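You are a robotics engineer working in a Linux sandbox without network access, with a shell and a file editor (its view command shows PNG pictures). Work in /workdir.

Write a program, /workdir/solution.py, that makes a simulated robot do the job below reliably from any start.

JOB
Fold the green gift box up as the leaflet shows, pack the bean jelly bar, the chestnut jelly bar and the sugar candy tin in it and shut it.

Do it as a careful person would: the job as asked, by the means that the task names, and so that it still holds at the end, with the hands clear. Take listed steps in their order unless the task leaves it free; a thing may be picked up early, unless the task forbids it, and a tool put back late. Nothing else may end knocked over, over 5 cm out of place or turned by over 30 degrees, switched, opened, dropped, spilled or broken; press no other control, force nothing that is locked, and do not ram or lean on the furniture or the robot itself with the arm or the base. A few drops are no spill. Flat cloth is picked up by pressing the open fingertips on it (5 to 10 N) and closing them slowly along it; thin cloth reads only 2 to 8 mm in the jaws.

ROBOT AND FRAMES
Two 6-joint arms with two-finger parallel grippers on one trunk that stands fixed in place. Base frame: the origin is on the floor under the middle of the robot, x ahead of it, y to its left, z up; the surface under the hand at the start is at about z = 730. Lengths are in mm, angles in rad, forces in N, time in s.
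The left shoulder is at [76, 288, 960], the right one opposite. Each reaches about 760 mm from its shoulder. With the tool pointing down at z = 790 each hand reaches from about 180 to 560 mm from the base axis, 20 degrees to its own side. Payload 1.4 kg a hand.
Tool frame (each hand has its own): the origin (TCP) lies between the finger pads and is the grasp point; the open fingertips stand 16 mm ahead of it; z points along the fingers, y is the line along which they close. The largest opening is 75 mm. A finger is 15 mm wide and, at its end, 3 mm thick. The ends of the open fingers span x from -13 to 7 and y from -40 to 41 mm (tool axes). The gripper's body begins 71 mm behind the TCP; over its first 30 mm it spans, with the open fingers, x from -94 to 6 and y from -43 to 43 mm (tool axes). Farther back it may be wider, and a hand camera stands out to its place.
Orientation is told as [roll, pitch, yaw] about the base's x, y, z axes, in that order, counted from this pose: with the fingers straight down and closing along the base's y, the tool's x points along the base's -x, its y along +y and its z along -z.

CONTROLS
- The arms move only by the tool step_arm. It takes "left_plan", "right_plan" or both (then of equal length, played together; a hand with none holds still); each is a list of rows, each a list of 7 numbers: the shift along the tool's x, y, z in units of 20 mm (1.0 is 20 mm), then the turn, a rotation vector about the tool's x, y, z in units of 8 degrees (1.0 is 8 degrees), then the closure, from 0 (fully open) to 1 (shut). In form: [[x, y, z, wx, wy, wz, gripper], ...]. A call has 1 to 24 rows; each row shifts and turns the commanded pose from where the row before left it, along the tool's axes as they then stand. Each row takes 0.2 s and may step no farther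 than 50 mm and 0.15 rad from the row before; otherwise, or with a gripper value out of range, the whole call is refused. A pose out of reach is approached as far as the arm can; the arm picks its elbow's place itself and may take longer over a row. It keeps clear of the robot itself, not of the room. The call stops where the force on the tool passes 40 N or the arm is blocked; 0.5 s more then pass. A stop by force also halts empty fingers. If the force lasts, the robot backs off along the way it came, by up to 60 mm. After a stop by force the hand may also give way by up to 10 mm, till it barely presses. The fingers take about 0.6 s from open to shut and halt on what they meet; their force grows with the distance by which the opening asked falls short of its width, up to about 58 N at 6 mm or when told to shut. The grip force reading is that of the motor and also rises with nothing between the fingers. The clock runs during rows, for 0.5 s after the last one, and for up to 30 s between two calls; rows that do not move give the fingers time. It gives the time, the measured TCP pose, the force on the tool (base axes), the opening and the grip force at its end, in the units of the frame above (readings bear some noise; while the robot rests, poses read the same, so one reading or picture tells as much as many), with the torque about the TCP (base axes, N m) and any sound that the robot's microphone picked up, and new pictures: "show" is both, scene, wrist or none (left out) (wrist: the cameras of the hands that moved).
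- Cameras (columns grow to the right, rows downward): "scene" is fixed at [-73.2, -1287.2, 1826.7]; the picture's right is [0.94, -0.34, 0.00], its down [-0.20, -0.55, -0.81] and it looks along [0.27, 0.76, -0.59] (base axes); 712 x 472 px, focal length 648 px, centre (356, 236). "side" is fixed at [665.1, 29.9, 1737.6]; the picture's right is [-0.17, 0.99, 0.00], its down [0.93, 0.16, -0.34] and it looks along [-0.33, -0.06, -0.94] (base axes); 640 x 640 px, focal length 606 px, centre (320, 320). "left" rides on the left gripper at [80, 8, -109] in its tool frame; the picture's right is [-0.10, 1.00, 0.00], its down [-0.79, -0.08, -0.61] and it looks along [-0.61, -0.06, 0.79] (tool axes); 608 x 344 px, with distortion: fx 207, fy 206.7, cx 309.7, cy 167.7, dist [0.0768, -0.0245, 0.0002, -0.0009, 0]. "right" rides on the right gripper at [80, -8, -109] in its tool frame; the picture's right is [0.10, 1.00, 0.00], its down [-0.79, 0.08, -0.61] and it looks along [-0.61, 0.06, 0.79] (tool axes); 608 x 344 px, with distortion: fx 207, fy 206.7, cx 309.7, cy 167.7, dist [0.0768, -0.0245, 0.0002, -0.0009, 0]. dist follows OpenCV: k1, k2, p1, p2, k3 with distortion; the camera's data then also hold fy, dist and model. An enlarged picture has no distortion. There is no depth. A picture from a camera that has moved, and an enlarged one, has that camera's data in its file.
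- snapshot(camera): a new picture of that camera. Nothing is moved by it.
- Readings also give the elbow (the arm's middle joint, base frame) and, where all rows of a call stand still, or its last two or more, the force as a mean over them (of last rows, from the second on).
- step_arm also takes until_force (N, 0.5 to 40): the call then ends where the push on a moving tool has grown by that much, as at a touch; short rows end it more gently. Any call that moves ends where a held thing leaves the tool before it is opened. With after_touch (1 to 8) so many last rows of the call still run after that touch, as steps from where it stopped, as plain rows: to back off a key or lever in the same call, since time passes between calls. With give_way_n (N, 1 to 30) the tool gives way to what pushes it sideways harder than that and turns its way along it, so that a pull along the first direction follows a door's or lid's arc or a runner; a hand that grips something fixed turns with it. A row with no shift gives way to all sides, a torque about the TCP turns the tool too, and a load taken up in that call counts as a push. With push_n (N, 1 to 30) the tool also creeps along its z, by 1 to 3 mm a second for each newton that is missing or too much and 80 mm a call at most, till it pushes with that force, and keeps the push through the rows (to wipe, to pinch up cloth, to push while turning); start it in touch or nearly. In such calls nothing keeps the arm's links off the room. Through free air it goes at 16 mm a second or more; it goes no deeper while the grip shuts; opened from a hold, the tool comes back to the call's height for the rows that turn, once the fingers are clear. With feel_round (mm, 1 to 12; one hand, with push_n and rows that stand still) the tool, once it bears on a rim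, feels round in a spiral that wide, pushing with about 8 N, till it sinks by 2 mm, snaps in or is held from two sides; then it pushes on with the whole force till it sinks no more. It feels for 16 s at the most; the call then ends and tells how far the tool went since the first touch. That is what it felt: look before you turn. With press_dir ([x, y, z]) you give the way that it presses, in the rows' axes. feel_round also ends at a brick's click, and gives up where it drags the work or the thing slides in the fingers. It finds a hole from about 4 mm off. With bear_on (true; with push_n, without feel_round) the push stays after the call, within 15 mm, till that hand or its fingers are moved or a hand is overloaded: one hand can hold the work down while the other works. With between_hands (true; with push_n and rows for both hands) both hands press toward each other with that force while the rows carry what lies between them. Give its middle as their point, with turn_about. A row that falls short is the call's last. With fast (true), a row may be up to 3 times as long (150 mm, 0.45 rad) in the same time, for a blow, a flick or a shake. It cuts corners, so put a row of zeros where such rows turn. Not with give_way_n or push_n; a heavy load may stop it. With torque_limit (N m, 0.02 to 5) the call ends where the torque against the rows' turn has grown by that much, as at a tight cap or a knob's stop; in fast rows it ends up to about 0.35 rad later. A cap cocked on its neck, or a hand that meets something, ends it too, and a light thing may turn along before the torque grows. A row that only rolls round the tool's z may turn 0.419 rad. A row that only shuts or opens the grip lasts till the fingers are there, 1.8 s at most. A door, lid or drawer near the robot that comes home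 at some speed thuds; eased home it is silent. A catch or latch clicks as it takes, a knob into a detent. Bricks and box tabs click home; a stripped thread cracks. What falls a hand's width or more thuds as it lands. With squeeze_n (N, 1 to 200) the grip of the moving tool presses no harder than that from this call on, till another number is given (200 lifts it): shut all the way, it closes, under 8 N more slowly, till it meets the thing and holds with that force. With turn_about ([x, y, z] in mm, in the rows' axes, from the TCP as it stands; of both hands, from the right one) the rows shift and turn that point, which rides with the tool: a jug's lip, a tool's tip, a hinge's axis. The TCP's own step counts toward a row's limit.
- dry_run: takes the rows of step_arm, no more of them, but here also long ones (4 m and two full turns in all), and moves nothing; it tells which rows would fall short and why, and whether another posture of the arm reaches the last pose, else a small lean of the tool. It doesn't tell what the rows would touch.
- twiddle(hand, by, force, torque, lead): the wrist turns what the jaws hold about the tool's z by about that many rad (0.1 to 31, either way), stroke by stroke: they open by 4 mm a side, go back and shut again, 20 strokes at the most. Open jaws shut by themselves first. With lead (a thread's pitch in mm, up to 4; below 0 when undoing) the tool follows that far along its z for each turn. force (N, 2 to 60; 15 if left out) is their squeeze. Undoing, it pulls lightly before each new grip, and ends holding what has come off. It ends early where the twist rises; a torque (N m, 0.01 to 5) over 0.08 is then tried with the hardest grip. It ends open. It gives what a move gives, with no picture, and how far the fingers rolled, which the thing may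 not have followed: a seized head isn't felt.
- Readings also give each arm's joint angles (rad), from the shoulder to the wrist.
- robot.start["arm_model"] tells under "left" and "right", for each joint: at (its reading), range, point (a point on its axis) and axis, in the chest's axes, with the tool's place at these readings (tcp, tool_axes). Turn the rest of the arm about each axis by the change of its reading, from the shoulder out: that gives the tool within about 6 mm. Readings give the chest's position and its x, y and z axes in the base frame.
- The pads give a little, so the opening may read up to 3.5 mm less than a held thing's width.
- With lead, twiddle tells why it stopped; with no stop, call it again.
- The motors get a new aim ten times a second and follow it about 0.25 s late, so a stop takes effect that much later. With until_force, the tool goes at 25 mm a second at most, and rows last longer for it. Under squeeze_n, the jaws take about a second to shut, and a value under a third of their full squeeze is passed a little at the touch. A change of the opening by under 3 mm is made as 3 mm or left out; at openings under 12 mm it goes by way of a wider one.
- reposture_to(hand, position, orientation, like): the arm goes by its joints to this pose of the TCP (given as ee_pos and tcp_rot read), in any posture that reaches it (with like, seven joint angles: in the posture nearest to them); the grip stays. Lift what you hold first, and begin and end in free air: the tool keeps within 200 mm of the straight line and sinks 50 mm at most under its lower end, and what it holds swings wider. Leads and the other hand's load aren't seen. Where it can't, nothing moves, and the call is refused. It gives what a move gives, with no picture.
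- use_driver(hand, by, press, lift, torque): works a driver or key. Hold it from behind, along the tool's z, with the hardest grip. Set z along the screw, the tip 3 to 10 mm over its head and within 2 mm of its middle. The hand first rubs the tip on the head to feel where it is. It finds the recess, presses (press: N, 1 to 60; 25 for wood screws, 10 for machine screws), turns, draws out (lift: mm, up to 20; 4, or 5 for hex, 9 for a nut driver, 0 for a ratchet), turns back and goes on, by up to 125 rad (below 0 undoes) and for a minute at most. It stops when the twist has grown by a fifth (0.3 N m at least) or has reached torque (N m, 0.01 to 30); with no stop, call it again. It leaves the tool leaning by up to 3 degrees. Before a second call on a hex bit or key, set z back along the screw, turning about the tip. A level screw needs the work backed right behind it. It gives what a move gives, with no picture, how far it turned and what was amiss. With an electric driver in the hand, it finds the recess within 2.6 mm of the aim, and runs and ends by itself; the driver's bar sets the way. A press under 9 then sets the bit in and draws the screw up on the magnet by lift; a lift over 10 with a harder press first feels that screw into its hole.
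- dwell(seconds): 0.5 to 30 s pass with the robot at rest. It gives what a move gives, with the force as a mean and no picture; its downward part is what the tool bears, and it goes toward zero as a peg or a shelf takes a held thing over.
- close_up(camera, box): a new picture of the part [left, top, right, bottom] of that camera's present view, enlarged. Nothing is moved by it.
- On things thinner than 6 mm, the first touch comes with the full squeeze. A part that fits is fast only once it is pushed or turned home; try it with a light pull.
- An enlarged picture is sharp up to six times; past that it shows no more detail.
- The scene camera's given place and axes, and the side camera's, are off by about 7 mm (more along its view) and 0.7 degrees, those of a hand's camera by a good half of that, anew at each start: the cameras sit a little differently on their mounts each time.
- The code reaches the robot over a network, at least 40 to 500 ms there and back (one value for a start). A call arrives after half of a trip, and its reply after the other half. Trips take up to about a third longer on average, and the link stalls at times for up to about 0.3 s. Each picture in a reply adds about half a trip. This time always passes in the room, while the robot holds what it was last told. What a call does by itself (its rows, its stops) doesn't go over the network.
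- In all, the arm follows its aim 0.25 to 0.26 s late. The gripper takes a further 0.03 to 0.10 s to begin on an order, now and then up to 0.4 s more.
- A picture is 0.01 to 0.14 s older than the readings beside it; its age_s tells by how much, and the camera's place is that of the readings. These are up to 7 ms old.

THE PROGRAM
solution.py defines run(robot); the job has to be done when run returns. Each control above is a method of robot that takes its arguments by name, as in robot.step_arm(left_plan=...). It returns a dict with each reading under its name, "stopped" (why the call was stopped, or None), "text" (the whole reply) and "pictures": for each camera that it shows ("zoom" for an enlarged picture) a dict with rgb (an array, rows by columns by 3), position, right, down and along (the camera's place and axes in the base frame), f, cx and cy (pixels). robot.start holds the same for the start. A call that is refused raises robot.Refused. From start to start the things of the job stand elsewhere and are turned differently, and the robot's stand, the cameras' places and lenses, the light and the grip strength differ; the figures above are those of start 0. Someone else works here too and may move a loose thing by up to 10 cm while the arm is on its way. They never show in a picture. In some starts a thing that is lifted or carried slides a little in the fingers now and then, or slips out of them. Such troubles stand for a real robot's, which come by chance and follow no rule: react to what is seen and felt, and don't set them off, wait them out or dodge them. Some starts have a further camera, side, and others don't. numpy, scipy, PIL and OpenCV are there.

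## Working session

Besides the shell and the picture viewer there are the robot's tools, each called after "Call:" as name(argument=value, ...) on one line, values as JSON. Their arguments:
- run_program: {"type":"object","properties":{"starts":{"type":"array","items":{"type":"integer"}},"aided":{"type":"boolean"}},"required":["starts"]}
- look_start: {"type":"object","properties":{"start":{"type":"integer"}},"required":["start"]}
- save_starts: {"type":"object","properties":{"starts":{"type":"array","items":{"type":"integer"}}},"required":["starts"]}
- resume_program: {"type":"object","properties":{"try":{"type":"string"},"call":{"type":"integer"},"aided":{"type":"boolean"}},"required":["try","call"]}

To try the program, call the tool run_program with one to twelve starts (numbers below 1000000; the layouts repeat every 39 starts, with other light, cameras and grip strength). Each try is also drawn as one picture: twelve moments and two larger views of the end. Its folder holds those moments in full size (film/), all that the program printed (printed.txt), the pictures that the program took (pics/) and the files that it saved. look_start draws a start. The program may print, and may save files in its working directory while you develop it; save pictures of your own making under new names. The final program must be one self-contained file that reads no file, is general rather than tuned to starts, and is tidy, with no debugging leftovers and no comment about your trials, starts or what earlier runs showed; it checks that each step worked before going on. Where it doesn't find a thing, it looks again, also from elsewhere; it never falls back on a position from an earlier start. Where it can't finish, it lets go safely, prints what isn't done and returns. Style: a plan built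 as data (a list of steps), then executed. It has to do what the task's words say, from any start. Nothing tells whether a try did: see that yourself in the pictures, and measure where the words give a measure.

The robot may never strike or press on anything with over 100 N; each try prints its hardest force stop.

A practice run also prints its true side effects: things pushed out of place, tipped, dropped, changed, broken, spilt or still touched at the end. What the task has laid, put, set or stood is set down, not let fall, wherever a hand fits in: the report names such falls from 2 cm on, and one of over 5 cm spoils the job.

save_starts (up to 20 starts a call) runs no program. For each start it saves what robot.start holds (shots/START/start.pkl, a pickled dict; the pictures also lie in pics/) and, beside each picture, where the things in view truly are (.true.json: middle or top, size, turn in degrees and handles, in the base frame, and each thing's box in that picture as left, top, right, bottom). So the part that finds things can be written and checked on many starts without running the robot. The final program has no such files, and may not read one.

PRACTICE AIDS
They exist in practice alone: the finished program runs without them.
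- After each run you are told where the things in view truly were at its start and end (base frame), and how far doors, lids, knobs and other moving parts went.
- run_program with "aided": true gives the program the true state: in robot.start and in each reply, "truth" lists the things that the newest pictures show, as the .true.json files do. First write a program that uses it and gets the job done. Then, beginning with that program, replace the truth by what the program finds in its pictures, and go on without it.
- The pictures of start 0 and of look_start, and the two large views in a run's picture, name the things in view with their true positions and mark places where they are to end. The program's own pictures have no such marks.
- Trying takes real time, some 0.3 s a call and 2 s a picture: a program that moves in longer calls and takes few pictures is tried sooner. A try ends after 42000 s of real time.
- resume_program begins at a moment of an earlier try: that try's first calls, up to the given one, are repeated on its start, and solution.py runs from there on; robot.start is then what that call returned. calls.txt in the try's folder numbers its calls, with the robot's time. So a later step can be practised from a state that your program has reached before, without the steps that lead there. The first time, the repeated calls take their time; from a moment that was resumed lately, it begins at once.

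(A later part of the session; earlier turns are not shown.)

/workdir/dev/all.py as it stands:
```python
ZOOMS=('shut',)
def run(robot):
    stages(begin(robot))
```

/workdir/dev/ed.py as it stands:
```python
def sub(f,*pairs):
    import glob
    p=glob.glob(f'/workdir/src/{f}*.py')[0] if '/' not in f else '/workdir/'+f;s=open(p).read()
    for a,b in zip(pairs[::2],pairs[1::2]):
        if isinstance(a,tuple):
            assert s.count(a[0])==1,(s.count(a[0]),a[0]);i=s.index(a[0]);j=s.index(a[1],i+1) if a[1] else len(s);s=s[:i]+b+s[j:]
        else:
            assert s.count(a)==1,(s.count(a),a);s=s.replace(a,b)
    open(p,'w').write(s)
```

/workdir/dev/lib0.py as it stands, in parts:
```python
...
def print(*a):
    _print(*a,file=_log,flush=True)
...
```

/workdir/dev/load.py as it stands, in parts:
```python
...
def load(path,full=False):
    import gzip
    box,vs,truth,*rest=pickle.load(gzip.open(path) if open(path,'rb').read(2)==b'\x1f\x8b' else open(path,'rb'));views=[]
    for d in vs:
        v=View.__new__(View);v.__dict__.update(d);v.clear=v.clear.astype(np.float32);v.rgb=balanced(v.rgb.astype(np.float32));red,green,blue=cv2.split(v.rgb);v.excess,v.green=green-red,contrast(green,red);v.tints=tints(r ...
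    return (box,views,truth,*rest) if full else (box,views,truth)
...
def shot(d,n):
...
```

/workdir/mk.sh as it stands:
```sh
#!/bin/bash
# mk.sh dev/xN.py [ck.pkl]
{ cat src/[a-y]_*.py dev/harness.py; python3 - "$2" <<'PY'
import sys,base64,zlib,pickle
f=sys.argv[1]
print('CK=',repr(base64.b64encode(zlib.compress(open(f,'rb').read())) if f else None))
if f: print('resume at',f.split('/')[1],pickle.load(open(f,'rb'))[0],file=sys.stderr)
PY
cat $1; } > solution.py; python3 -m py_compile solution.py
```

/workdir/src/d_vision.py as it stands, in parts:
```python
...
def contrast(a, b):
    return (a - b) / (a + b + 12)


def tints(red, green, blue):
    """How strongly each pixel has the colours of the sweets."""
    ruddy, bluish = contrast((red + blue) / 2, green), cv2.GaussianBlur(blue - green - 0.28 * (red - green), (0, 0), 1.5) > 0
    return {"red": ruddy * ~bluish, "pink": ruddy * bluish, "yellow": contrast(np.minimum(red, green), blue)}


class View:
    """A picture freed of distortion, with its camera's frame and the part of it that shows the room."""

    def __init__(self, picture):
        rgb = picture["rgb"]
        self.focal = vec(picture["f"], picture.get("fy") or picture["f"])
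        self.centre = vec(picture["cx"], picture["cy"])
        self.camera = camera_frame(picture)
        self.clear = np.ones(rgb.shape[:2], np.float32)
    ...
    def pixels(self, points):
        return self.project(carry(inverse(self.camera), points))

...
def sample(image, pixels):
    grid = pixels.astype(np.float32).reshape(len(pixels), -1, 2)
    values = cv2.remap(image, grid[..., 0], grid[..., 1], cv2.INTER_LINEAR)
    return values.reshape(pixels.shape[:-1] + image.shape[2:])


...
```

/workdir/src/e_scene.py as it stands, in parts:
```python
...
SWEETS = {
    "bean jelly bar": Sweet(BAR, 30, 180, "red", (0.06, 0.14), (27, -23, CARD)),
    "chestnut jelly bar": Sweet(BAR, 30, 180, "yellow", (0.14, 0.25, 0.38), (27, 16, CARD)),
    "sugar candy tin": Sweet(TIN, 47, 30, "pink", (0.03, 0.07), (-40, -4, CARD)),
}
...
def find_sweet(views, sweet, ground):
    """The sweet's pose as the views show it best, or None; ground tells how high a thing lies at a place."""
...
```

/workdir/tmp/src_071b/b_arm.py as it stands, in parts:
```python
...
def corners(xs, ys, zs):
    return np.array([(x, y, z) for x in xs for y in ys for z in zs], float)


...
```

View /workdir/tmp/a.png

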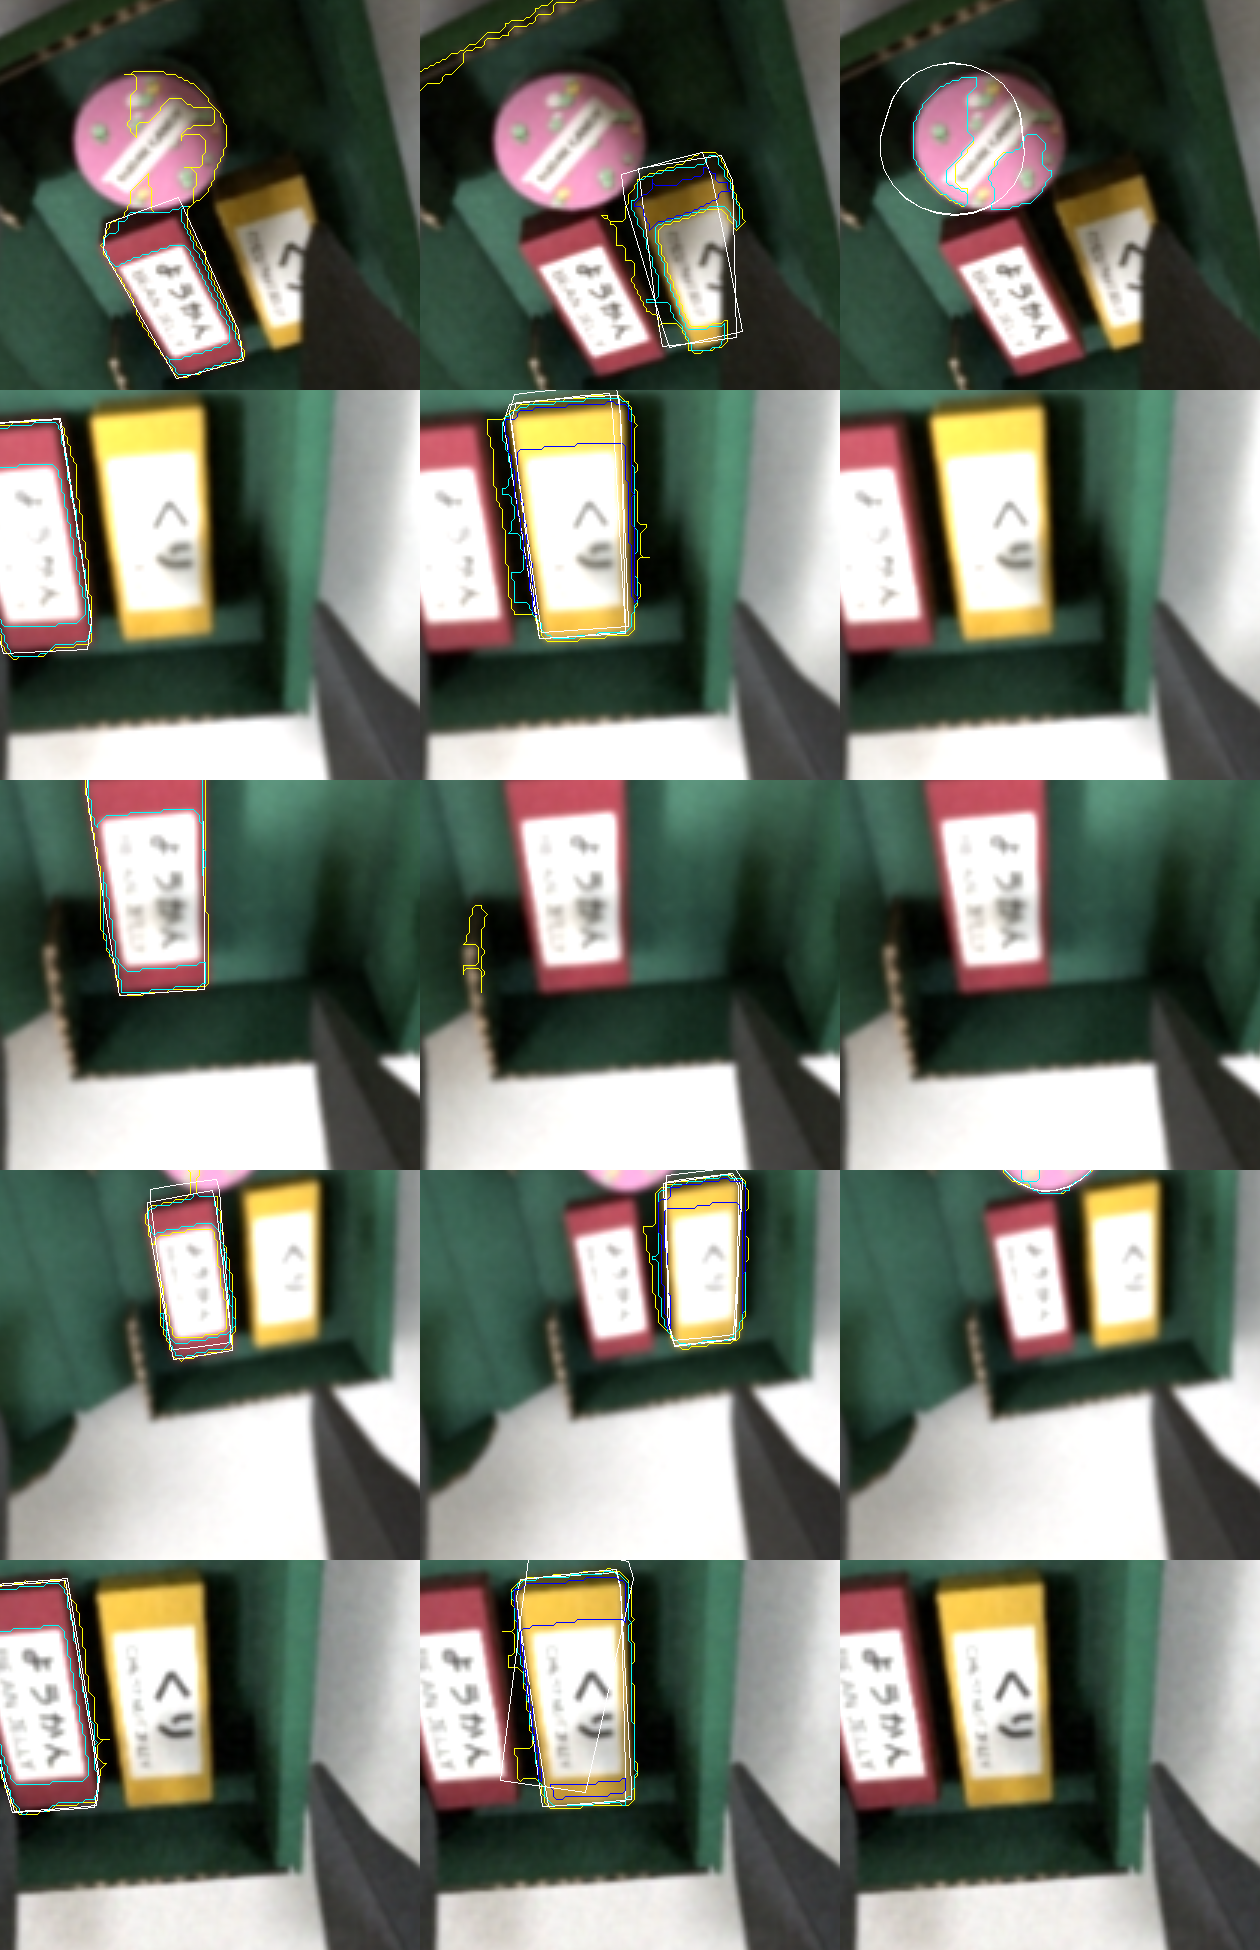

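```bash
cd /workdir; cat > tmp/t1.py <<'E'
exec(open('dev/load.py').read())
from collections import defaultdict
G=lambda p:0
if not os.path.exists('tmp/sw.pkl'):
    D=[];SC=pickle.load(open('tmp/scenes.pkl','rb'))
    for f in sorted(glob.glob('runs/069*/views.pkl')):
        S=int(f.split('start')[1].split('/')[0]);box,views,truth=load(f)
        for v in views: D.append((f,v,{n:p[:2,3] for n,p in SC[S][4].items()}))
    for f in sorted(glob.glob('runs/071*/v_*.pkl'))[::3]:
        box,views,truth=load(f);g=box[:2,3]-truth['green gift box']['centre'][:2]
        if np.abs(g).max()<25:
            for v in views: D.append((f,v,{n:truth[n]['centre'][:2]+g for n in SWEETS if n in truth}))
    sn=[int(l.split()[0]) for l in open('runs/071_start3/calls.txt') if 'snapshot' in l]
    for n in sn:
        if 359<=n<=417: D.append((f'in{n}',shot('071_start3',n),dict(zip(SWEETS,[(443,69),(451,109)]+[(384,102)]*(n>365)))))
    pickle.dump([(f,{k:(x.astype(np.float16) if k in('rgb','clear') else x) for k,x in v.__dict__.items() if k not in('tints','excess','green')},t) for f,v,t in D],open('tmp/sw.pkl','wb'))
D=pickle.load(open('tmp/sw.pkl','rb'))
def ev(verbose=0):
    R=defaultdict(list)
    for f,d,truth in D:
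        v=View.__new__(View);v.__dict__.update(d);v.clear=v.clear.astype(np.float32);v.tints=tints(*cv2.split(v.rgb.astype(np.float32)))
        for name,c in truth.items():
            p=find_sweet([v],SWEETS[name],G);c=np.r_[c,739];k=(f[:2],name[:4])
            vis=sample(v.clear,v.pixels(c+corners((-45,0,45),(-45,0,45),[0]))).min()>.99
            if p is not None: R[k].append(np.linalg.norm(p[:2,3]-c[:2]))
            elif vis and np.linalg.norm(c-v.camera[:3,3])<380: R[k].append(np.nan);verbose and print('miss',f,name,v.hand)
            if verbose and p is not None and R[k][-1]>(15 if f[:2]=='in' else 30): print('bad',f,name,v.hand,p[:2,3],c)
    print(' '.join(f'{k[0]}{k[1]}:{np.isfinite(v).sum()}/m{np.isnan(v).sum()}/b{(np.array(v)>(12 if k[0]=="in" else 30)).sum()}' for k,v in sorted(R.items())))
if __name__=='__main__' and len(sys.argv)>1:
    for a in sys.argv[1:]:
        K,H=map(float,a.split(','))
        def tints(red,green,blue):
            c=lambda a,b:(a-b)/(a+b+K)*(1+(K-12)/170)
            ruddy=c((red+blue)/2,green);bl=lambda h:cv2.GaussianBlur(blue - green - h * (red - green), (0, 0), 1.5) > 0
            return dict(red=ruddy*~bl(H+.05) if H else ruddy,pink=ruddy*bl(H) if H else ruddy,yellow=c(np.minimum(red,green),blue))
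        print(a,end=' ');ev()
else: ev(1)
E
time python3 tmp/t1.py; (python3 tmp/t1.py 12,0 12,.2 40,0 > tmp/m1.txt & python3 tmp/t1.py 40,.2 40,.26 80,.22 > tmp/m2.txt; wait); cat tmp/m1.txt tmp/m2.txt
```

```text
miss runs/069_start10/views.pkl sugar candy tin left
miss runs/069_start13/views.pkl sugar candy tin left
bad runs/069_start16/views.pkl bean jelly bar right [246.7 259.9] [241. 302. 739.]
bad runs/069_start16/views.pkl chestnut jelly bar right [395.5 295. ] [401. 359. 739.]
bad runs/069_start16/views.pkl sugar candy tin left [ 355.1 -310.8] [ 350. -218.  739.]
bad runs/069_start16/views.pkl chestnut jelly bar right [402.1 326.3] [401. 359. 739.]
miss runs/069_start3/views.pkl sugar candy tin left
miss runs/071_start13/v_309.pkl sugar candy tin right
miss runs/071_start3/v_339.pkl sugar candy tin right
miss in370 sugar candy tin right
miss in377 sugar candy tin right
inbean:5/m0/b0 inches:5/m0/b0 insuga:3/m2/b0 rubean:44/m0/b1 ruches:58/m0/b2 rusuga:43/m5/b1
12,0 inbean:1/m2/b0 inches:5/m0/b0 insuga:0/m3/b0 rubean:44/m0/b1 ruches:58/m0/b2 rusuga:82/m0/b3
12,.2 inbean:5/m0/b0 inches:5/m0/b0 insuga:4/m1/b0 rubean:44/m0/b1 ruches:58/m0/b2 rusuga:60/m4/b1
40,0 inbean:0/m2/b0 inches:5/m0/b0 insuga:0/m3/b0 rubean:45/m0/b1 ruches:57/m0/b2 rusuga:82/m0/b3
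40,.2 inbean:3/m2/b0 inches:5/m0/b0 insuga:4/m1/b0 rubean:45/m0/b1 ruches:57/m0/b2 rusuga:59/m4/b1
40,.26 inbean:2/m2/b0 inches:5/m0/b0 insuga:3/m2/b0 rubean:45/m0/b1 ruches:57/m0/b2 rusuga:45/m6/b1
80,.22 inbean:3/m2/b0 inches:5/m0/b0 insuga:3/m2/b0 rubean:45/m0/b1 ruches:59/m0/b2 rusuga:53/m5/b1
real	0m13.069s
user	0m8.587s
sys	0m4.119s
```

```bash
cd /workdir; python3 - <<'E'
exec(open('dev/ed.py').read())
sub('d',('def tints(','class View'),'''def tints(red, green, blue):
    """How strongly each pixel has the colours of the sweets."""
    ruddy = contrast((red + blue) / 2, green)
    deep = cv2.GaussianBlur(0.4 * (red - green) + green - blue - 0.05 * (red + green), (0, 0), 1.0) > 1
    deep = cv2.dilate((deep & (ruddy > 0.1)).astype(np.uint8), np.ones((5, 5)))
    bluish = cv2.GaussianBlur(blue - green - 0.26 * (red - green), (0, 0), 1.5) > 0
    return {"red": ruddy * ~bluish, "pink": ruddy * (1 - deep), "yellow": contrast(np.minimum(red, green), blue)}


''')
E
python3 tmp/t1.py
```

```text
miss runs/069_start10/views.pkl sugar candy tin left
bad runs/069_start16/views.pkl sugar candy tin left [ 349.9 -249.3] [ 350. -218.  739.]
bad runs/069_start16/views.pkl bean jelly bar right [246.7 259.9] [241. 302. 739.]
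bad runs/069_start16/views.pkl chestnut jelly bar right [395.5 295. ] [401. 359. 739.]
bad runs/069_start16/views.pkl sugar candy tin left [ 346.6 -253.2] [ 350. -218.  739.]
bad runs/069_start16/views.pkl sugar candy tin left [ 355.4 -292.8] [ 350. -218.  739.]
bad runs/069_start16/views.pkl chestnut jelly bar right [402.1 326.3] [401. 359. 739.]
miss runs/069_start3/views.pkl sugar candy tin left
inbean:5/m0/b0 inches:5/m0/b0 insuga:6/m0/b0 rubean:44/m0/b1 ruches:58/m0/b2 rusuga:76/m2/b3
```

```bash
cd /workdir; ./mk.sh dev/all.py
```

```text
(no output)
```

Call:
run_program(starts=[3,9,18,11], aided=true)

```text
start 3: the program ran to its end; ended at 1145 s after 449 calls; force stops 2, the hardest at 40 N; side effects: none; picture: runs/072_start3/film.png
truly, at the start (base frame, mm): green gift box middle [473.0, 74.0, 731.0], turned -113.0 degrees; bean jelly bar middle [447.0, 256.0, 739.0], turned -31.0 degrees; green gift box inside top [474.0, 73.0, 733.0], turned -113.0 degrees; chestnut jelly bar middle [573.0, 283.0, 739.0], turned 90.0 degrees; sugar candy tin middle [448.0, -105.0, 739.0], turned 163.0 degrees; green gift box right front ear middle [358.0, 12.0, 731.0], turned to -0.0 degrees (shut 90.0, open 0.0); green gift box right side middle [433.0, -20.0, 731.0], turned to 0.0 degrees (shut 90.0, open 0.0); green gift box inner wall middle [356.0, 124.0, 731.0], turned to 0.0 degrees (shut 90.0, open 0.0); green gift box wall top middle [377.0, 115.0, 731.0], turned to -0.0 degrees (shut 90.0, open 0.0); green gift box front wall middle [399.0, 105.0, 731.0], turned to -0.0 degrees (shut 90.0, open 0.0); green gift box left front ear middle [438.0, 200.0, 731.0], turned to -0.0 degrees (shut 90.0, open 0.0); green gift box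 left side middle [513.0, 168.0, 731.0], turned to 0.0 degrees (shut 90.0, open 0.0); green gift box right back ear middle [505.0, -51.0, 731.0], turned to 0.0 degrees (shut 90.0, open 0.0); green gift box back wall middle [546.0, 42.0, 731.0], turned to -0.0 degrees (shut 90.0, open 0.0); green gift box left back ear middle [585.0, 136.0, 731.0], turned to 0.0 degrees (shut 90.0, open 0.0); green gift box right lid wing middle [581.0, -72.0, 731.0], turned to 0.0 degrees (shut 90.0, open 0.0)
truly, at the end (base frame, mm): green gift box middle [411.0, 104.0, 731.0], turned 167.0 degrees; bean jelly bar middle [434.0, 76.0, 742.0], turned -13.0 degrees; green gift box inside top [411.0, 102.0, 733.0], turned 167.0 degrees; chestnut jelly bar middle [442.0, 114.0, 742.0], turned -13.0 degrees; sugar candy tin middle [372.0, 108.0, 742.0], turned 168.0 degrees; green gift box wall top middle [423.0, 158.0, 772.0], turned to 92.8 degrees (shut 90.0, open 0.0); green gift box lid middle [409.0, 97.0, 773.0], turned to 92.3 degrees (shut 90.0, open 0.0); green gift box lid flap middle [422.0, 150.0, 758.0], turned to 86.9 degrees (shut 90.0, open 0.0); green gift box left back ear middle [455.0, 36.0, 752.0], turned to 89.3 degrees (shut 90.0, open 0.0); green gift box front wall middle [424.0, 162.0, 752.0], turned to 89.3 degrees (shut 90.0, open 0.0); green gift box right front ear middle [370.0, 171.0, 751.0], turned to 89.5 degrees (shut 90.0, open 0.0); green gift box back wall middle [398.0, 45.0, 752.0], turned to 86.9 degrees (shut 90.0, open 0.0); green gift box inner wall middle [423.0, 155.0, 752.0], turned to 86.2 degrees (shut 90.0, open 0.0); green gift box left lid wing middle [482.0, 83.0, 759.0], turned to 100.4 degrees (shut 90.0, open 0.0); green gift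 box right lid wing middle [337.0, 116.0, 758.0], turned to 96.8 degrees (shut 90.0, open 0.0); green gift box left front ear middle [478.0, 146.0, 752.0], turned to 89.5 degrees (shut 90.0, open 0.0)
truly, parts that move: green gift box right front ear turns from 90 (shut) to 0 (open) degrees: -0 at the start, -19 to 148.2 on the way, 89.5 at the end; green gift box right side turns from 90 (shut) to 0 (open) degrees: 0 at the start, -2.4 to 142.6 on the way, 91.8 at the end; green gift box inner wall turns from 90 (shut) to 0 (open) degrees: 0 at the start, 0 to 108.8 on the way, 86.2 at the end; green gift box wall top turns from 90 (shut) to 0 (open) degrees: -0 at the start, -0 to 97.2 on the way, 92.8 at the end; green gift box front wall turns from 90 (shut) to 0 (open) degrees: -0 at the start, -0 to 90.6 on the way, 89.3 at the end; green gift box left front ear turns from 90 (shut) to 0 (open) degrees: -0 at the start, -19.4 to 149.8 on the way, 89.5 at the end; green gift box left side turns from 90 (shut) to 0 (open) degrees: 0 at the start, 0 to 142.8 on the way, 89.7 at the end; green gift box right back ear turns from 90 (shut) to 0 (open) degrees: 0 at the start, -18.9 to 159.5 on the way, 89.8 at the end

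start 9: the program ran to its end; ended at 378 s after 162 calls; force stops 0; side effects: none; picture: runs/072_start9/film.png
truly, at the start (base frame, mm): green gift box middle [271.0, 27.0, 731.0], turned -86.0 degrees; bean jelly bar middle [211.0, 274.0, 739.0], turned -25.0 degrees; green gift box inside top [273.0, 27.0, 733.0], turned -86.0 degrees; chestnut jelly bar middle [322.0, 267.0, 739.0], turned -43.0 degrees; sugar candy tin middle [329.0, -149.0, 739.0], turned -34.0 degrees; green gift box right side middle [278.0, -75.0, 731.0], turned to 0.0 degrees (shut 90.0, open 0.0); green gift box right back ear middle [356.0, -69.0, 731.0], turned to 0.0 degrees (shut 90.0, open 0.0); green gift box right front ear middle [196.0, -80.0, 731.0], turned to -0.0 degrees (shut 90.0, open 0.0); green gift box back wall middle [350.0, 32.0, 731.0], turned to -0.0 degrees (shut 90.0, open 0.0); green gift box front wall middle [191.0, 22.0, 731.0], turned to -0.0 degrees (shut 90.0, open 0.0); green gift box wall top middle [167.0, 20.0, 731.0], turned to -0.0 degrees (shut 90.0, open 0.0); green gift box inner wall middle [144.0, 19.0, 731.0], turned to -0.0 degrees (shut 90.0, open 0.0); green gift box right lid wing middle [433.0, -54.0, 731.0], turned to 0.0 degrees (shut 90.0, open 0.0); green gift box lid middle [425.0, 37.0, 731.0], turned to -0.0 degrees (shut 90.0, open 0.0); green gift box left side middle [264.0, 129.0, 731.0], turned to 0.0 degrees (shut 90.0, open 0.0); green gift box left back ear middle [343.0, 134.0, 731.0], turned to 0.0 degrees (shut 90.0, open 0.0)
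truly, at the end (base frame, mm): green gift box middle [397.0, 16.0, 732.0], turned -165.0 degrees; bean jelly bar middle [311.0, 299.0, 739.0], turned 0.0 degrees; green gift box inside top [397.0, 14.0, 733.0], turned -165.0 degrees; chestnut jelly bar middle [320.0, 393.0, 739.0], turned 0.0 degrees; sugar candy tin middle [463.0, 291.0, 739.0], turned -39.0 degrees; green gift box right side middle [298.0, -11.0, 732.0], turned to 1.3 degrees (shut 90.0, open 0.0); green gift box right front ear middle [277.0, 68.0, 732.0], turned to 0.0 degrees (shut 90.0, open 0.0); green gift box left front ear middle [474.0, 121.0, 735.0], turned to 0.2 degrees (shut 90.0, open 0.0); green gift box front wall middle [376.0, 93.0, 732.0], turned to 1.1 degrees (shut 90.0, open 0.0); green gift box right back ear middle [319.0, -87.0, 732.0], turned to 0.0 degrees (shut 90.0, open 0.0); green gift box left side middle [495.0, 42.0, 735.0], turned to 10.2 degrees (shut 90.0, open 0.0); green gift box back wall middle [418.0, -61.0, 732.0], turned to -0.1 degrees (shut 90.0, open 0.0); green gift box wall top middle [370.0, 116.0, 732.0], turned to -0.0 degrees (shut 90.0, open 0.0); green gift box inner wall middle [364.0, 139.0, 733.0], turned to 0.0 degrees (shut 90.0, open 0.0); green gift box left back ear middle [515.0, -34.0, 735.0], turned to 0.1 degrees (shut 90.0, open 0.0); green gift box right lid wing middle [349.0, -159.0, 732.0], turned to 0.1 degrees (shut 90.0, open 0.0)
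truly, parts that move: green gift box right side turns from 90 (shut) to 0 (open) degrees: 0 at the start, 0 to 5.5 on the way, 1.3 at the end; green gift box right back ear turns from 90 (shut) to 0 (open) degrees: 0 at the start, 0 to 0 on the way, 0 at the end; green gift box right front ear turns from 90 (shut) to 0 (open) degrees: -0 at the start, -0 to -0 on the way, 0 at the end; green gift box back wall turns from 90 (shut) to 0 (open) degrees: -0 at the start, -0.1 to 9.4 on the way, -0.1 at the end; green gift box front wall turns from 90 (shut) to 0 (open) degrees: -0 at the start, -0 to 1.8 on the way, 1.1 at the end; green gift box wall top turns from 90 (shut) to 0 (open) degrees: -0 at the start, -0 to -0 on the way, -0 at the end; green gift box inner wall turns from 90 (shut) to 0 (open) degrees: -0 at the start, -0 to -0 on the way, 0 at the end; green gift box right lid wing turns from 90 (shut) to 0 (open) degrees: 0 at the start, 0 to 0.1 on the way, 0.1 at the end
FAILED loosen the right side

start 18: the program ran to its end; ended at 878 s after 333 calls; force stops 0; side effects: none; picture: runs/072_start18/film.png
truly, at the start (base frame, mm): green gift box middle [522.0, 157.0, 731.0], turned -135.0 degrees; bean jelly bar middle [632.0, 342.0, 739.0], turned -128.0 degrees; green gift box inside top [523.0, 155.0, 733.0], turned -135.0 degrees; chestnut jelly bar middle [510.0, 436.0, 739.0], turned 132.0 degrees; sugar candy tin middle [409.0, 4.0, 739.0], turned -54.0 degrees; green gift box inner wall middle [432.0, 247.0, 731.0], turned to 0.0 degrees (shut 90.0, open 0.0); green gift box wall top middle [449.0, 230.0, 731.0], turned to -0.0 degrees (shut 90.0, open 0.0); green gift box front wall middle [466.0, 213.0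, 731.0], turned to -0.0 degrees (shut 90.0, open 0.0); green gift box left front ear middle [537.0, 286.0, 731.0], turned to -0.0 degrees (shut 90.0, open 0.0); green gift box right front ear middle [392.0, 143.0, 731.0], turned to -0.0 degrees (shut 90.0, open 0.0); green gift box right side middle [450.0, 85.0, 731.0], turned to 0.0 degrees (shut 90.0, open 0.0); green gift box left side middle [595.0, 229.0, 731.0], turned to 0.0 degrees (shut 90.0, open 0.0); green gift box right back ear middle [506.0, 29.0, 731.0], turned to 0.0 degrees (shut 90.0, open 0.0); green gift box right lid wing middle [567.0, -19.0, 731.0], turned to 0.0 degrees (shut 90.0, open 0.0); green gift box back wall middle [578.0, 100.0, 731.0], turned to -0.0 degrees (shut 90.0, open 0.0); green gift box left back ear middle [650.0, 172.0, 731.0], turned to 0.0 degrees (shut 90.0, open 0.0)
truly, at the end (base frame, mm): green gift box middle [420.0, 92.0, 731.0], turned 168.0 degrees; bean jelly bar middle [451.0, 374.0, 739.0], turned 180.0 degrees; green gift box inside top [420.0, 90.0, 733.0], turned 168.0 degrees; chestnut jelly bar middle [510.0, 436.0, 739.0], turned 132.0 degrees; sugar candy tin middle [387.0, 318.0, 739.0], turned -41.0 degrees; green gift box lid flap middle [377.0, -117.0, 774.0], turned to 49.9 degrees (shut 90.0, open 0.0); green gift box left lid wing middle [462.0, -72.0, 764.0], turned to 99.4 degrees (shut 90.0, open 0.0); green gift box wall top middle [431.0, 147.0, 772.0], turned to 93.1 degrees (shut 90.0, open 0.0); green gift box right side middle [340.0, 109.0, 752.0], turned to 89.4 degrees (shut 90.0, open 0.0); green gift box lid middle [389.0, -57.0, 750.0], turned to -0.0 degrees (shut 90.0, open 0.0); green gift box right back ear middle [352.0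, 50.0, 752.0], turned to 90.6 degrees (shut 90.0, open 0.0); green gift box right front ear middle [377.0, 158.0, 752.0], turned to 89.5 degrees (shut 90.0, open 0.0); green gift box inner wall middle [431.0, 143.0, 752.0], turned to 85.8 degrees (shut 90.0, open 0.0); green gift box front wall middle [432.0, 150.0, 752.0], turned to 89.3 degrees (shut 90.0, open 0.0); green gift box right lid wing middle [316.0, -42.0, 764.0], turned to 100.5 degrees (shut 90.0, open 0.0); green gift box left back ear middle [466.0, 26.0, 752.0], turned to 91.6 degrees (shut 90.0, open 0.0)
truly, parts that move: green gift box inner wall turns from 90 (shut) to 0 (open) degrees: 0 at the start, 0 to 108.9 on the way, 85.8 at the end; green gift box wall top turns from 90 (shut) to 0 (open) degrees: -0 at the start, -0 to 97.1 on the way, 93.1 at the end; green gift box front wall turns from 90 (shut) to 0 (open) degrees: -0 at the start, -0 to 91 on the way, 89.3 at the end; green gift box left front ear turns from 90 (shut) to 0 (open) degrees: -0 at the start, -7.7 to 150.7 on the way, 89.5 at the end; green gift box right front ear turns from 90 (shut) to 0 (open) degrees: -0 at the start, -20.7 to 144.9 on the way, 89.5 at the end; green gift box right side turns from 90 (shut) to 0 (open) degrees: 0 at the start, -2.4 to 143.2 on the way, 89.4 at the end; green gift box left side turns from 90 (shut) to 0 (open) degrees: 0 at the start, 0 to 138 on the way, 89.5 at the end; green gift box right back ear turns from 90 (shut) to 0 (open) degrees: 0 at the start, -20.6 to 154.4 on the way, 90.6 at the end
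FAILED fold the lid flap

start 11: the program ran to its end; ended at 1288 s after 506 calls; force stops 0; side effects: none; picture: runs/072_start11/film.png
truly, at the start (base frame, mm): green gift box middle [312.0, -97.0, 731.0], turned -72.0 degrees; bean jelly bar middle [414.0, 217.0, 739.0], turned -109.0 degrees; green gift box inside top [314.0, -96.0, 733.0], turned -72.0 degrees; chestnut jelly bar middle [215.0, 101.0, 739.0], turned -168.0 degrees; sugar candy tin middle [247.0, -330.0, 739.0], turned -138.0 degrees; green gift box left back ear middle [356.0, 25.0, 731.0], turned to 0.0 degrees (shut 90.0, open 0.0); green gift box left side middle [281.0, 1.0, 731.0], turned to 0.0 degrees (shut 90.0, open 0.0); green gift box left lid wing middle [433.0, 39.0, 731.0], turned to 0.0 degrees (shut 90.0, open 0.0); green gift box right side middle [343.0, -194.0, 731.0], turned to 0.0 degrees (shut 90.0, open 0.0); green gift box right front ear middle [266.0, -219.0, 731.0], turned to -0.0 degrees (shut 90.0, open 0.0); green gift box back wall middle [388.0, -72.0, 731.0], turned to -0.0 degrees (shut 90.0, open 0.0); green gift box left front ear middle [203.0, -24.0, 731.0], turned to -0.0 degrees (shut 90.0, open 0.0); green gift box right back ear middle [419.0, -169.0, 731.0], turned to 0.0 degrees (shut 90.0, open 0.0); green gift box lid middle [459.0, -49.0, 731.0], turned to -0.0 degrees (shut 90.0, open 0.0); green gift box front wall middle [236.0, -121.0, 731.0], turned to -0.0 degrees (shut 90.0, open 0.0); green gift box wall top middle [213.0, -128.0, 731.0], turned to -0.0 degrees (shut 90.0, open 0.0)
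truly, at the end (base frame, mm): green gift box middle [415.0, 108.0, 731.0], turned -179.0 degrees; bean jelly bar middle [444.0, 85.0, 742.0], turned -178.0 degrees; green gift box inside top [415.0, 106.0, 733.0], turned -179.0 degrees; sugar candy tin middle [375.0, 103.0, 742.0], turned 138.0 degrees; green gift box wall top middle [414.0, 164.0, 772.0], turned to 92.9 degrees (shut 90.0, open 0.0); green gift box lid flap middle [414.0, 155.0, 769.0], turned to 90.1 degrees (shut 90.0, open 0.0); green gift box lid middle [415.0, 100.0, 779.0], turned to 87.2 degrees (shut 90.0, open 0.0); green gift box back wall middle [415.0, 47.0, 752.0], turned to 86.3 degrees (shut 90.0, open 0.0); green gift box front wall middle [414.0, 167.0, 752.0], turned to 89.3 degrees (shut 90.0, open 0.0); green gift box inner wall middle [414.0, 160.0, 752.0], turned to 86.1 degrees (shut 90.0, open 0.0); green gift box left back ear middle [473.0, 52.0, 752.0], turned to 89.2 degrees (shut 90.0, open 0.0); green gift box right front ear middle [358.0, 163.0, 752.0], turned to 89.5 degrees (shut 90.0, open 0.0); green gift box right back ear middle [357.0, 51.0, 752.0], turned to 89.2 degrees (shut 90.0, open 0.0); green gift box left lid wing middle [492.0, 105.0, 764.0], turned to 90.4 degrees (shut 90.0, open 0.0); green gift box right lid wing middle [338.0, 103.0, 764.0], turned to 92.5 degrees (shut 90.0, open 0.0); green gift box right side middle [333.0, 107.0, 752.0], turned to 89.8 degrees (shut 90.0, open 0.0)
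truly, parts that move: green gift box left back ear turns from 90 (shut) to 0 (open) degrees: 0 at the start, -13.2 to 156.7 on the way, 89.2 at the end; green gift box left side turns from 90 (shut) to 0 (open) degrees: 0 at the start, 0 to 140.6 on the way, 89.4 at the end; green gift box left lid wing turns from 90 (shut) to 0 (open) degrees: 0 at the start, -0.1 to 152 on the way, 90.4 at the end; green gift box right side turns from 90 (shut) to 0 (open) degrees: 0 at the start, -0.1 to 146.2 on the way, 89.8 at the end; green gift box right front ear turns from 90 (shut) to 0 (open) degrees: -0 at the start, -27.9 to 145.9 on the way, 89.5 at the end; green gift box back wall turns from 90 (shut) to 0 (open) degrees: -0 at the start, -2 to 90.6 on the way, 86.3 at the end; green gift box left front ear turns from 90 (shut) to 0 (open) degrees: -0 at the start, -13.2 to 148.3 on the way, 89.5 at the end; green gift box right back ear turns from 90 (shut) to 0 (open) degrees: 0 at the start, -27.9 to 155.2 on the way, 89.2 at the end
```

```bash
cd /workdir; for s in 3 9 18 11; do ./s.py 072_start$s | sed -E 's/ bench \[[^]]*\]//g' | cut -c1-260; done
```

```text
072_start3 
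find box @0 sweet 26 bean [459 257] 144 ([12, 1], -5, 0, 739) sweet 26 chest [581 279] 89 ([8, -4], -1, 0, 739) sweet 26 sugar [455 -112] 65 ([7, -7], 82, 0, 739) table 302 -306 leaflet ([692, 392], -8) box [479 70] -24 stations [[388.1, 76 ], [418, 92], [418,
set bean jelly bar aside @26 sweet 29 bean [456 253] 148 ([9, -3], -1, 0, 739) sweet 36 bean [444 357] 0 ([9, -1], 0, 0, 739)
set chestnut jelly bar aside @36 sweet 38 chest [581 277] 89 ([8, -6], -1, 0, 739) sweet 46 chest [504 436] -1 ([12, -1], -1, 0, 739)
set sugar candy tin aside @46 sweet 49 sugar [454 -109] 106 ([6, -4], -57, 0, 739) sweet 56 sugar [343 -69] 149 ([8, -2], -27, 0, 739)
set sugar candy tin aside @56 sweet 59 sugar [340 -70] 37 ([5, -3], 41, 0, 739) sweet 67 sugar [342 316] 43 ([11, -1], 53, 0, 739)
lay @67 |75 614/18 [414 60] -63
lay @75 |83 585/9 [396 72] -72
lay @83 |91 573/11 [391 74] -74
loosen left side @91 |100 583/17 [392 75] -74 LS9
fold left side @100 |111 566/25 [392 76] -74 LS42(23) LFE-9(0) LBE-9(0)
fold left side @111 |133 567/26 [393 77] -74 LS86 LFE-9 LBE-8
fold right side @133 |158 679/61 [393 76] -74 RS86 RFE-7 RBE-7
fold left front ear @158 |168 677/74 [393 76] -74 LS80 LFE88
fold right front ear @168 |178 710/91 [393 76] -74 RS82 RFE87
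fold left back ear @178 |188 741/107 [393 76] -74 LBE90
fold right back ear @188 |198 754/126 [393 76] -74 RBE93
loosen front wall @198 |211 772/133 [392 74] -74 FW12 RS86
fold left side @211 |224 768/153 [393 76] -74 LS86
roll front wall in @224 !! 230 stopped in row 21 (left hand): the force on the tool passed its limit at 40 N (the readings are from after the stop) !! 231 stopped in row 4 (left hand): the held thing left the tool !! 255 heard: click, click !! 255 stopped in r
lay @269 |279 604/98 [387 77] -76
lay @279 |289 597/147 [414 89] -104
loosen left lid wing @289 |298 597/158 [418 90] -104 LW11
fold left lid wing @298 |313 612/170 [419 88] -104 LW103
fold right lid wing @313 |330 651/219 [419 88] -104 RW97
loosen back wall @330 !! 335 stopped in row 13 (left hand): the held thing left the tool !! 336 the right forearm leant on something, up to 4 N |346 654/190 [419 87] -104 BW2(4) LID4(0) LBE94(90)
fold lid flap @346 |358 676/216 [419 90] -104 FLAP76 LBE90
fold back wall @358 !! 367 stopped in row 9 (right hand): the held thing left the tool |374 581/225 [418 101] -104 BW35(39) FLAP71(74)
pack bean jelly bar @374 sweet 377 bean [444 357] 0 ([9, -1], 0, 0, 739) |382 118/29 [416 102] -104 LW99 sweet 387 bean [442 73] 165 ([8, -5], -2, 0, 742) |390 670/181 [419 101] -104
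pack chestnut jelly bar @390 sweet 393 chest [504 434] -1 ([12, -3], -1, 0, 739) |398 126/46 [417 101] -104 sweet 403 chest [449 111] 166 ([7, -4], -1, 0, 742) |406 667/177 [418 101] -104
pack sugar candy tin @406 sweet 409 sugar [341 318] 48 ([10, 1], 58, 0, 739) |413 323/39 [418 100] -104 LID4 FLAP69 sweet 418 sugar [381 105] 3 ([9, -4], 15, 0, 742) |421 665/181 [418 101] -104
shut box @421 zoom 425 [411, 105, 731], 257, 0) IW86 WT93 FW90 LFE90 RFE90 LS90 RS92 RW97 LW101 FLAP74 zoom 428 [411, 105, 731], 257, 0) IW86 WT93 FW91 LFE90 RFE90 RBE94 BW91 LBE92 RW97 LID64 FLAP74 zoom 430 [411, 105, 731], 257, 0) IW86 WT93 FW89 LFE90 RBE94 
072_start9 
find box @0 sweet 26 bean [194 270] 156 ([-17, -4], 1, 0, 739) sweet 26 chest [305 262] 138 ([-17, -5], 1, 0, 739) sweet 26 sugar [314 -152] 51 ([-15, -3], 85, 0, 739) table 130 -302 leaflet ([532, 356], 0) box [255 23] 4 stations [[381.6, 11 ], [413.6, 92 ], 
set bean jelly bar aside @26 sweet 29 bean [193 271] 155 ([-18, -3], 0, 0, 739) sweet 31 chest [307 264] 137 ([-15, -3], 0, 0, 739) sweet 38 chest [304 393] 1 ([-16, -0], 1, 0, 739)
set bean jelly bar aside @38 sweet 40 bean [193 271] 154 ([-18, -3], -1, 0, 739) sweet 47 bean [293 297] 0 ([-18, -2], 0, 0, 739)
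set sugar candy tin aside @47 sweet 50 sugar [314 -153] 104 ([-15, -4], -42, 0, 739) sweet 57 sugar [384 0] 104 ([-15, -3], -28, 0, 742)
set sugar candy tin aside @57 sweet 60 sugar [383 -1] 51 ([-16, -4], -81, 0, 742) sweet 68 sugar [446 289] 146 ([-17, -2], 5, 0, 739)
lay @68 |76 499/11 [303 16] -31
lay @76 |84 548/7 [367 8] -67
lay @84 |92 567/6 [380 9] -74
loosen left side @92 !! 96 right hand row 19 (row 19: the arm would meet the other arm; short by 3 mm and 0.017 rad) |103 587/13 [381 10] -74 LS5
loosen left side @103 !! 107 right hand row 19 (row 19: the arm would meet the other arm; short by 5 mm and 0.035 rad) |114 594/10 [381 11] -75
loosen right side @114 !! 116 left hand row 12 (row 12: the arm would meet the other arm; short by 7 mm and 0 rad) !! 118 left hand row 6 (row 6: the arm would meet the other arm; short by 6 mm and 0.035 rad) !! 121 right hand row 9 (row 9: the arm would meet 
loosen right side @126 !! 127 left hand row 16 (row 16: the arm would meet the other arm; short by 8 mm and 0.035 rad) !! 129 left hand row 6 (row 6: the arm would meet the other arm; short by 3 mm and 0.017 rad) !! 132 right hand row 8 (row 8: the arm would m
loosen right side @137 !! 138 left hand row 16 (row 16: the arm would meet the other arm; short by 5 mm and 0.017 rad) !! 140 left hand row 6 (row 6: the arm would meet the other arm; short by 4 mm and 0.017 rad) !! 141 left hand row 3 (row 3: the arm would me
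loosen right side @148 !! 149 left hand row 16 (row 16: the arm would meet the other arm; short by 4 mm and 0.017 rad) !! 151 left hand row 6 (row 6: the arm would meet the other arm; short by 10 mm and 0.052 rad) !! 154 right hand row 9 (row 9: the arm would 
072_start18 
find box @0 sweet 26 chest [511 439] 133 ([1, 3], 1, 0, 739) sweet 26 sugar [411 7] 15 ([2, 3], 69, 0, 739) table 350 -246 leaflet ([740, 428], 0) box [523 159] -45 stations [[409.3, 76 ], [418, 92], [418, 92]] [[511, 439], [411, 7]]
find bean jelly bar @26 sweet 29 bean [634 344] 51 ([2, 2], -1, 0, 739)
set bean jelly bar aside @29 sweet 31 bean [632 346] 52 ([0, 4], 0, 0, 739) sweet 38 bean [454 377] 0 ([3, 3], 0, 0, 739)
set sugar candy tin aside @38 sweet 40 sugar [410 5] 107 ([1, 1], -19, 0, 739) sweet 48 sugar [389 322] 15 ([2, 4], 56, 0, 739)
lay @48 |57 535/9 [473 116] -45
lay @57 |65 571/10 [424 75] -70
lay @65 |73 565/12 [414 75] -74
loosen left side @73 |82 570/13 [414 77] -74 LS10
fold left side @82 |93 569/14 [415 77] -74 LS21
fold left side @93 |114 562/16 [415 78] -74 LS83
fold right side @114 |139 611/40 [417 77] -73 RS85 RFE-9 RBE-9
fold left front ear @139 |149 669/64 [416 77] -73 LS77 LFE89
fold right front ear @149 |159 686/50 [416 77] -73 RS80 RFE85
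fold left back ear @159 |169 726/63 [417 76] -74 LBE92
fold right back ear @169 |179 741/76 [417 76] -74 RBE90
loosen front wall @179 |192 734/82 [416 74] -74 FW9 RS86
fold left side @192 |201 738/86 [417 76] -74 LS83
roll front wall in @201 !! 216 heard: click, click |225 600/69 [414 74] -74 FW90 WT49(93) IW49(86) LS90 RS90 RFE85(90)
lay @225 |235 579/107 [417 94] -103 WT90(93) IW90(86) RFE90
loosen left lid wing @235 |244 593/144 [421 95] -104 LW12
fold left lid wing @244 |259 613/152 [423 92] -103 LW101
fold right lid wing @259 |277 679/187 [423 93] -103 RW100
loosen back wall @277 |290 655/136 [422 93] -103 BW6 LID5(0)
fold lid flap @290 |301 654/134 [421 94] -102 FLAP47
fold lid flap @301 |311 645/140 [421 95] -102
fold lid flap @311 |321 656/133 [421 95] -102
fold lid flap @321 |331 659/136 [421 95] -101 FAILED fold the lid flap END @331 t877 zoom 333 [420, 92, 731], 258, 0) RFE90 IW86 WT93 FW89 RS89 RBE91 RW100 LBE92 FLAP50 LW99
072_start11 
find box @0 sweet 26 bean [416 214] 70 ([2, -3], -1, 0, 739) sweet 26 chest [216 101] 12 ([1, -0], 0, 0, 739) sweet 26 sugar [246 -331] 89 ([-1, -1], 47, 0, 739) table 150 -450 leaflet ([524, 212], 0) box [312 -98] 18 stations [[351, 76], [409.2, 92 ], [418, 9
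set bean jelly bar aside @26 sweet 29 bean [416 214] 70 ([2, -3], -1, 0, 739) sweet 36 bean [372 349] 0 ([2, -1], 0, 0, 739)
set chestnut jelly bar aside @36 sweet 38 chest [215 99] 11 ([-0, -2], -1, 0, 739) sweet 45 chest [279 315] 149 ([1, -0], -2, 0, 739)
set chestnut jelly bar aside @45 sweet 47 chest [279 314] 150 ([1, -1], -1, 0, 739) sweet 54 chest [279 316] 0 ([0, -2], -1, 0, 739)
set chestnut jelly bar aside @54 sweet 56 chest [279 316] 0 ([0, -2], -1, 0, 739) sweet 63 chest [279 316] 0 ([1, -2], -1, 0, 739)
set chestnut jelly bar aside @63 sweet 65 chest [279 316] 0 ([1, -2], -1, 0, 739) sweet 72 chest [278 315] 0 ([0, -2], 0, 0, 739)
set chestnut jelly bar aside @72 sweet 74 chest [278 314] -1 ([0, -3], -1, 0, 739) sweet 81 chest [277 316] 0 ([0, -1], -1, 0, 739)
set sugar candy tin aside @81 sweet 84 sugar [247 -331] 26 ([0, -1], -16, 0, 739) sweet 92 sugar [303 83] 105 ([5, -1], -31, 0, 739)
set sugar candy tin aside @92 sweet 95 sugar [300 81] 148 ([2, -3], 12, 0, 739) sweet 103 sugar [291 389] 92 ([3, -1], -45, 0, 739)
lay @103 |111 460/9 [309 -30] -18
lay @111 |119 507/5 [303 57] -51
lay @119 |127 539/6 [341 74] -68
lay @127 |135 548/6 [350 76] -74
set chestnut jelly bar aside @135 sweet 138 chest [277 316] 0 ([-0, -1], -1, 0, 739) sweet 145 chest [289 309] 0 ([0, -1], -1, 0, 739)
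loosen left side @145 |154 555/9 [351 78] -75 LS10
loosen right side @154 !! 158 left hand row 20 (row 20: the arm would meet the other arm; short by 7 mm and 0.017 rad) |165 552/11 [352 79] -75 RS13
fold left side @165 |189 548/9 [353 82] -74 LS85
fold right side @189 |206 542/11 [354 82] -74 RS18
fold right side @206 |231 651/42 [354 82] -74 RS87 RFE-14 RBE-13
fold left front ear @231 |241 709/48 [354 82] -74 LS77 LFE88
fold right front ear @241 |251 759/32 [354 82] -74 RFE85
fold left back ear @251 |261 786/49 [354 81] -74 LBE92
fold right back ear @261 |271 791/54 [354 82] -74 RS83 RBE91
loosen front wall @271 !! 273 left hand row 9 (row 9: the arm would meet the robot's body; short by 3 mm and 0.017 rad) |285 829/58 [354 81] -74 FW10 RS88
fold left side @285 |294 815/77 [355 82] -74 LS85
roll front wall in @294 !! 308 heard: click, click |318 642/114 [354 82] -74 FW90 WT50(93) IW50(86) LS91 RFE85(90)
lay @318 |328 591/89 [407 93] -103 WT90(93) IW90(86) RFE90
loosen left lid wing @328 |337 596/102 [408 93] -103 LW15
loosen right lid wing @337 |350 603/95 [409 98] -102 RW13
fold left lid wing @350 |365 604/97 [409 98] -102 LW91
fold right lid wing @365 |380 620/153 [408 98] -102 RW94
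loosen back wall @380 |393 627/132 [409 99] -101 BW7 LID4(0)
fold lid flap @393 |405 603/227 [408 101] -101 FLAP82
lay @405 |415 639/134 [418 94] -90
fold back wall @415 !! 424 stopped in row 9 (right hand): the held thing left the tool |431 597/70 [416 106] -89 BW31(39) LID11(1) FLAP77(80)
pack bean jelly bar @431 sweet 434 bean [372 349] 0 ([2, -1], 0, 0, 739) |439 90/11 [413 105] -90 LBE98(91) sweet 444 bean [446 83] 1 ([2, -3], 0, 0, 742) |447 612/89 [416 105] -89 LBE90
pack chestnut jelly bar @447 sweet 450 chest [291 309] 1 ([2, -1], 0, 0, 739) |454 142/21 [415 105] -90 BW35(39) LID6 sweet 459 chest [444 121] 1 ([1, -3], 0, 0, 742) |462 615/87 [417 105] -89 LID8(1)
pack sugar candy tin @462 sweet 465 sugar [290 389] 149 ([2, -1], 12, 0, 739) |470 330/17 [416 103] -90 LID4 sweet 475 sugar [379 99] 122 ([4, -3], -16, 0, 742) |478 615/94 [416 105] -89
shut box @478 zoom 482 [415, 106, 731], -89, 0) RS90 RFE90 FW89 WT93 RBE91 IW86 RW93 LS89 LW91 FLAP80 zoom 485 [415, 106, 731], -89, 0) RFE90 FW89 WT93 RBE91 IW86 BW91 LBE91 RW93 LW91 LID66 FLAP80 zoom 487 [415, 106, 731], -89, 0) RFE90 FW89 WT93 RBE91 IW86 BW
```

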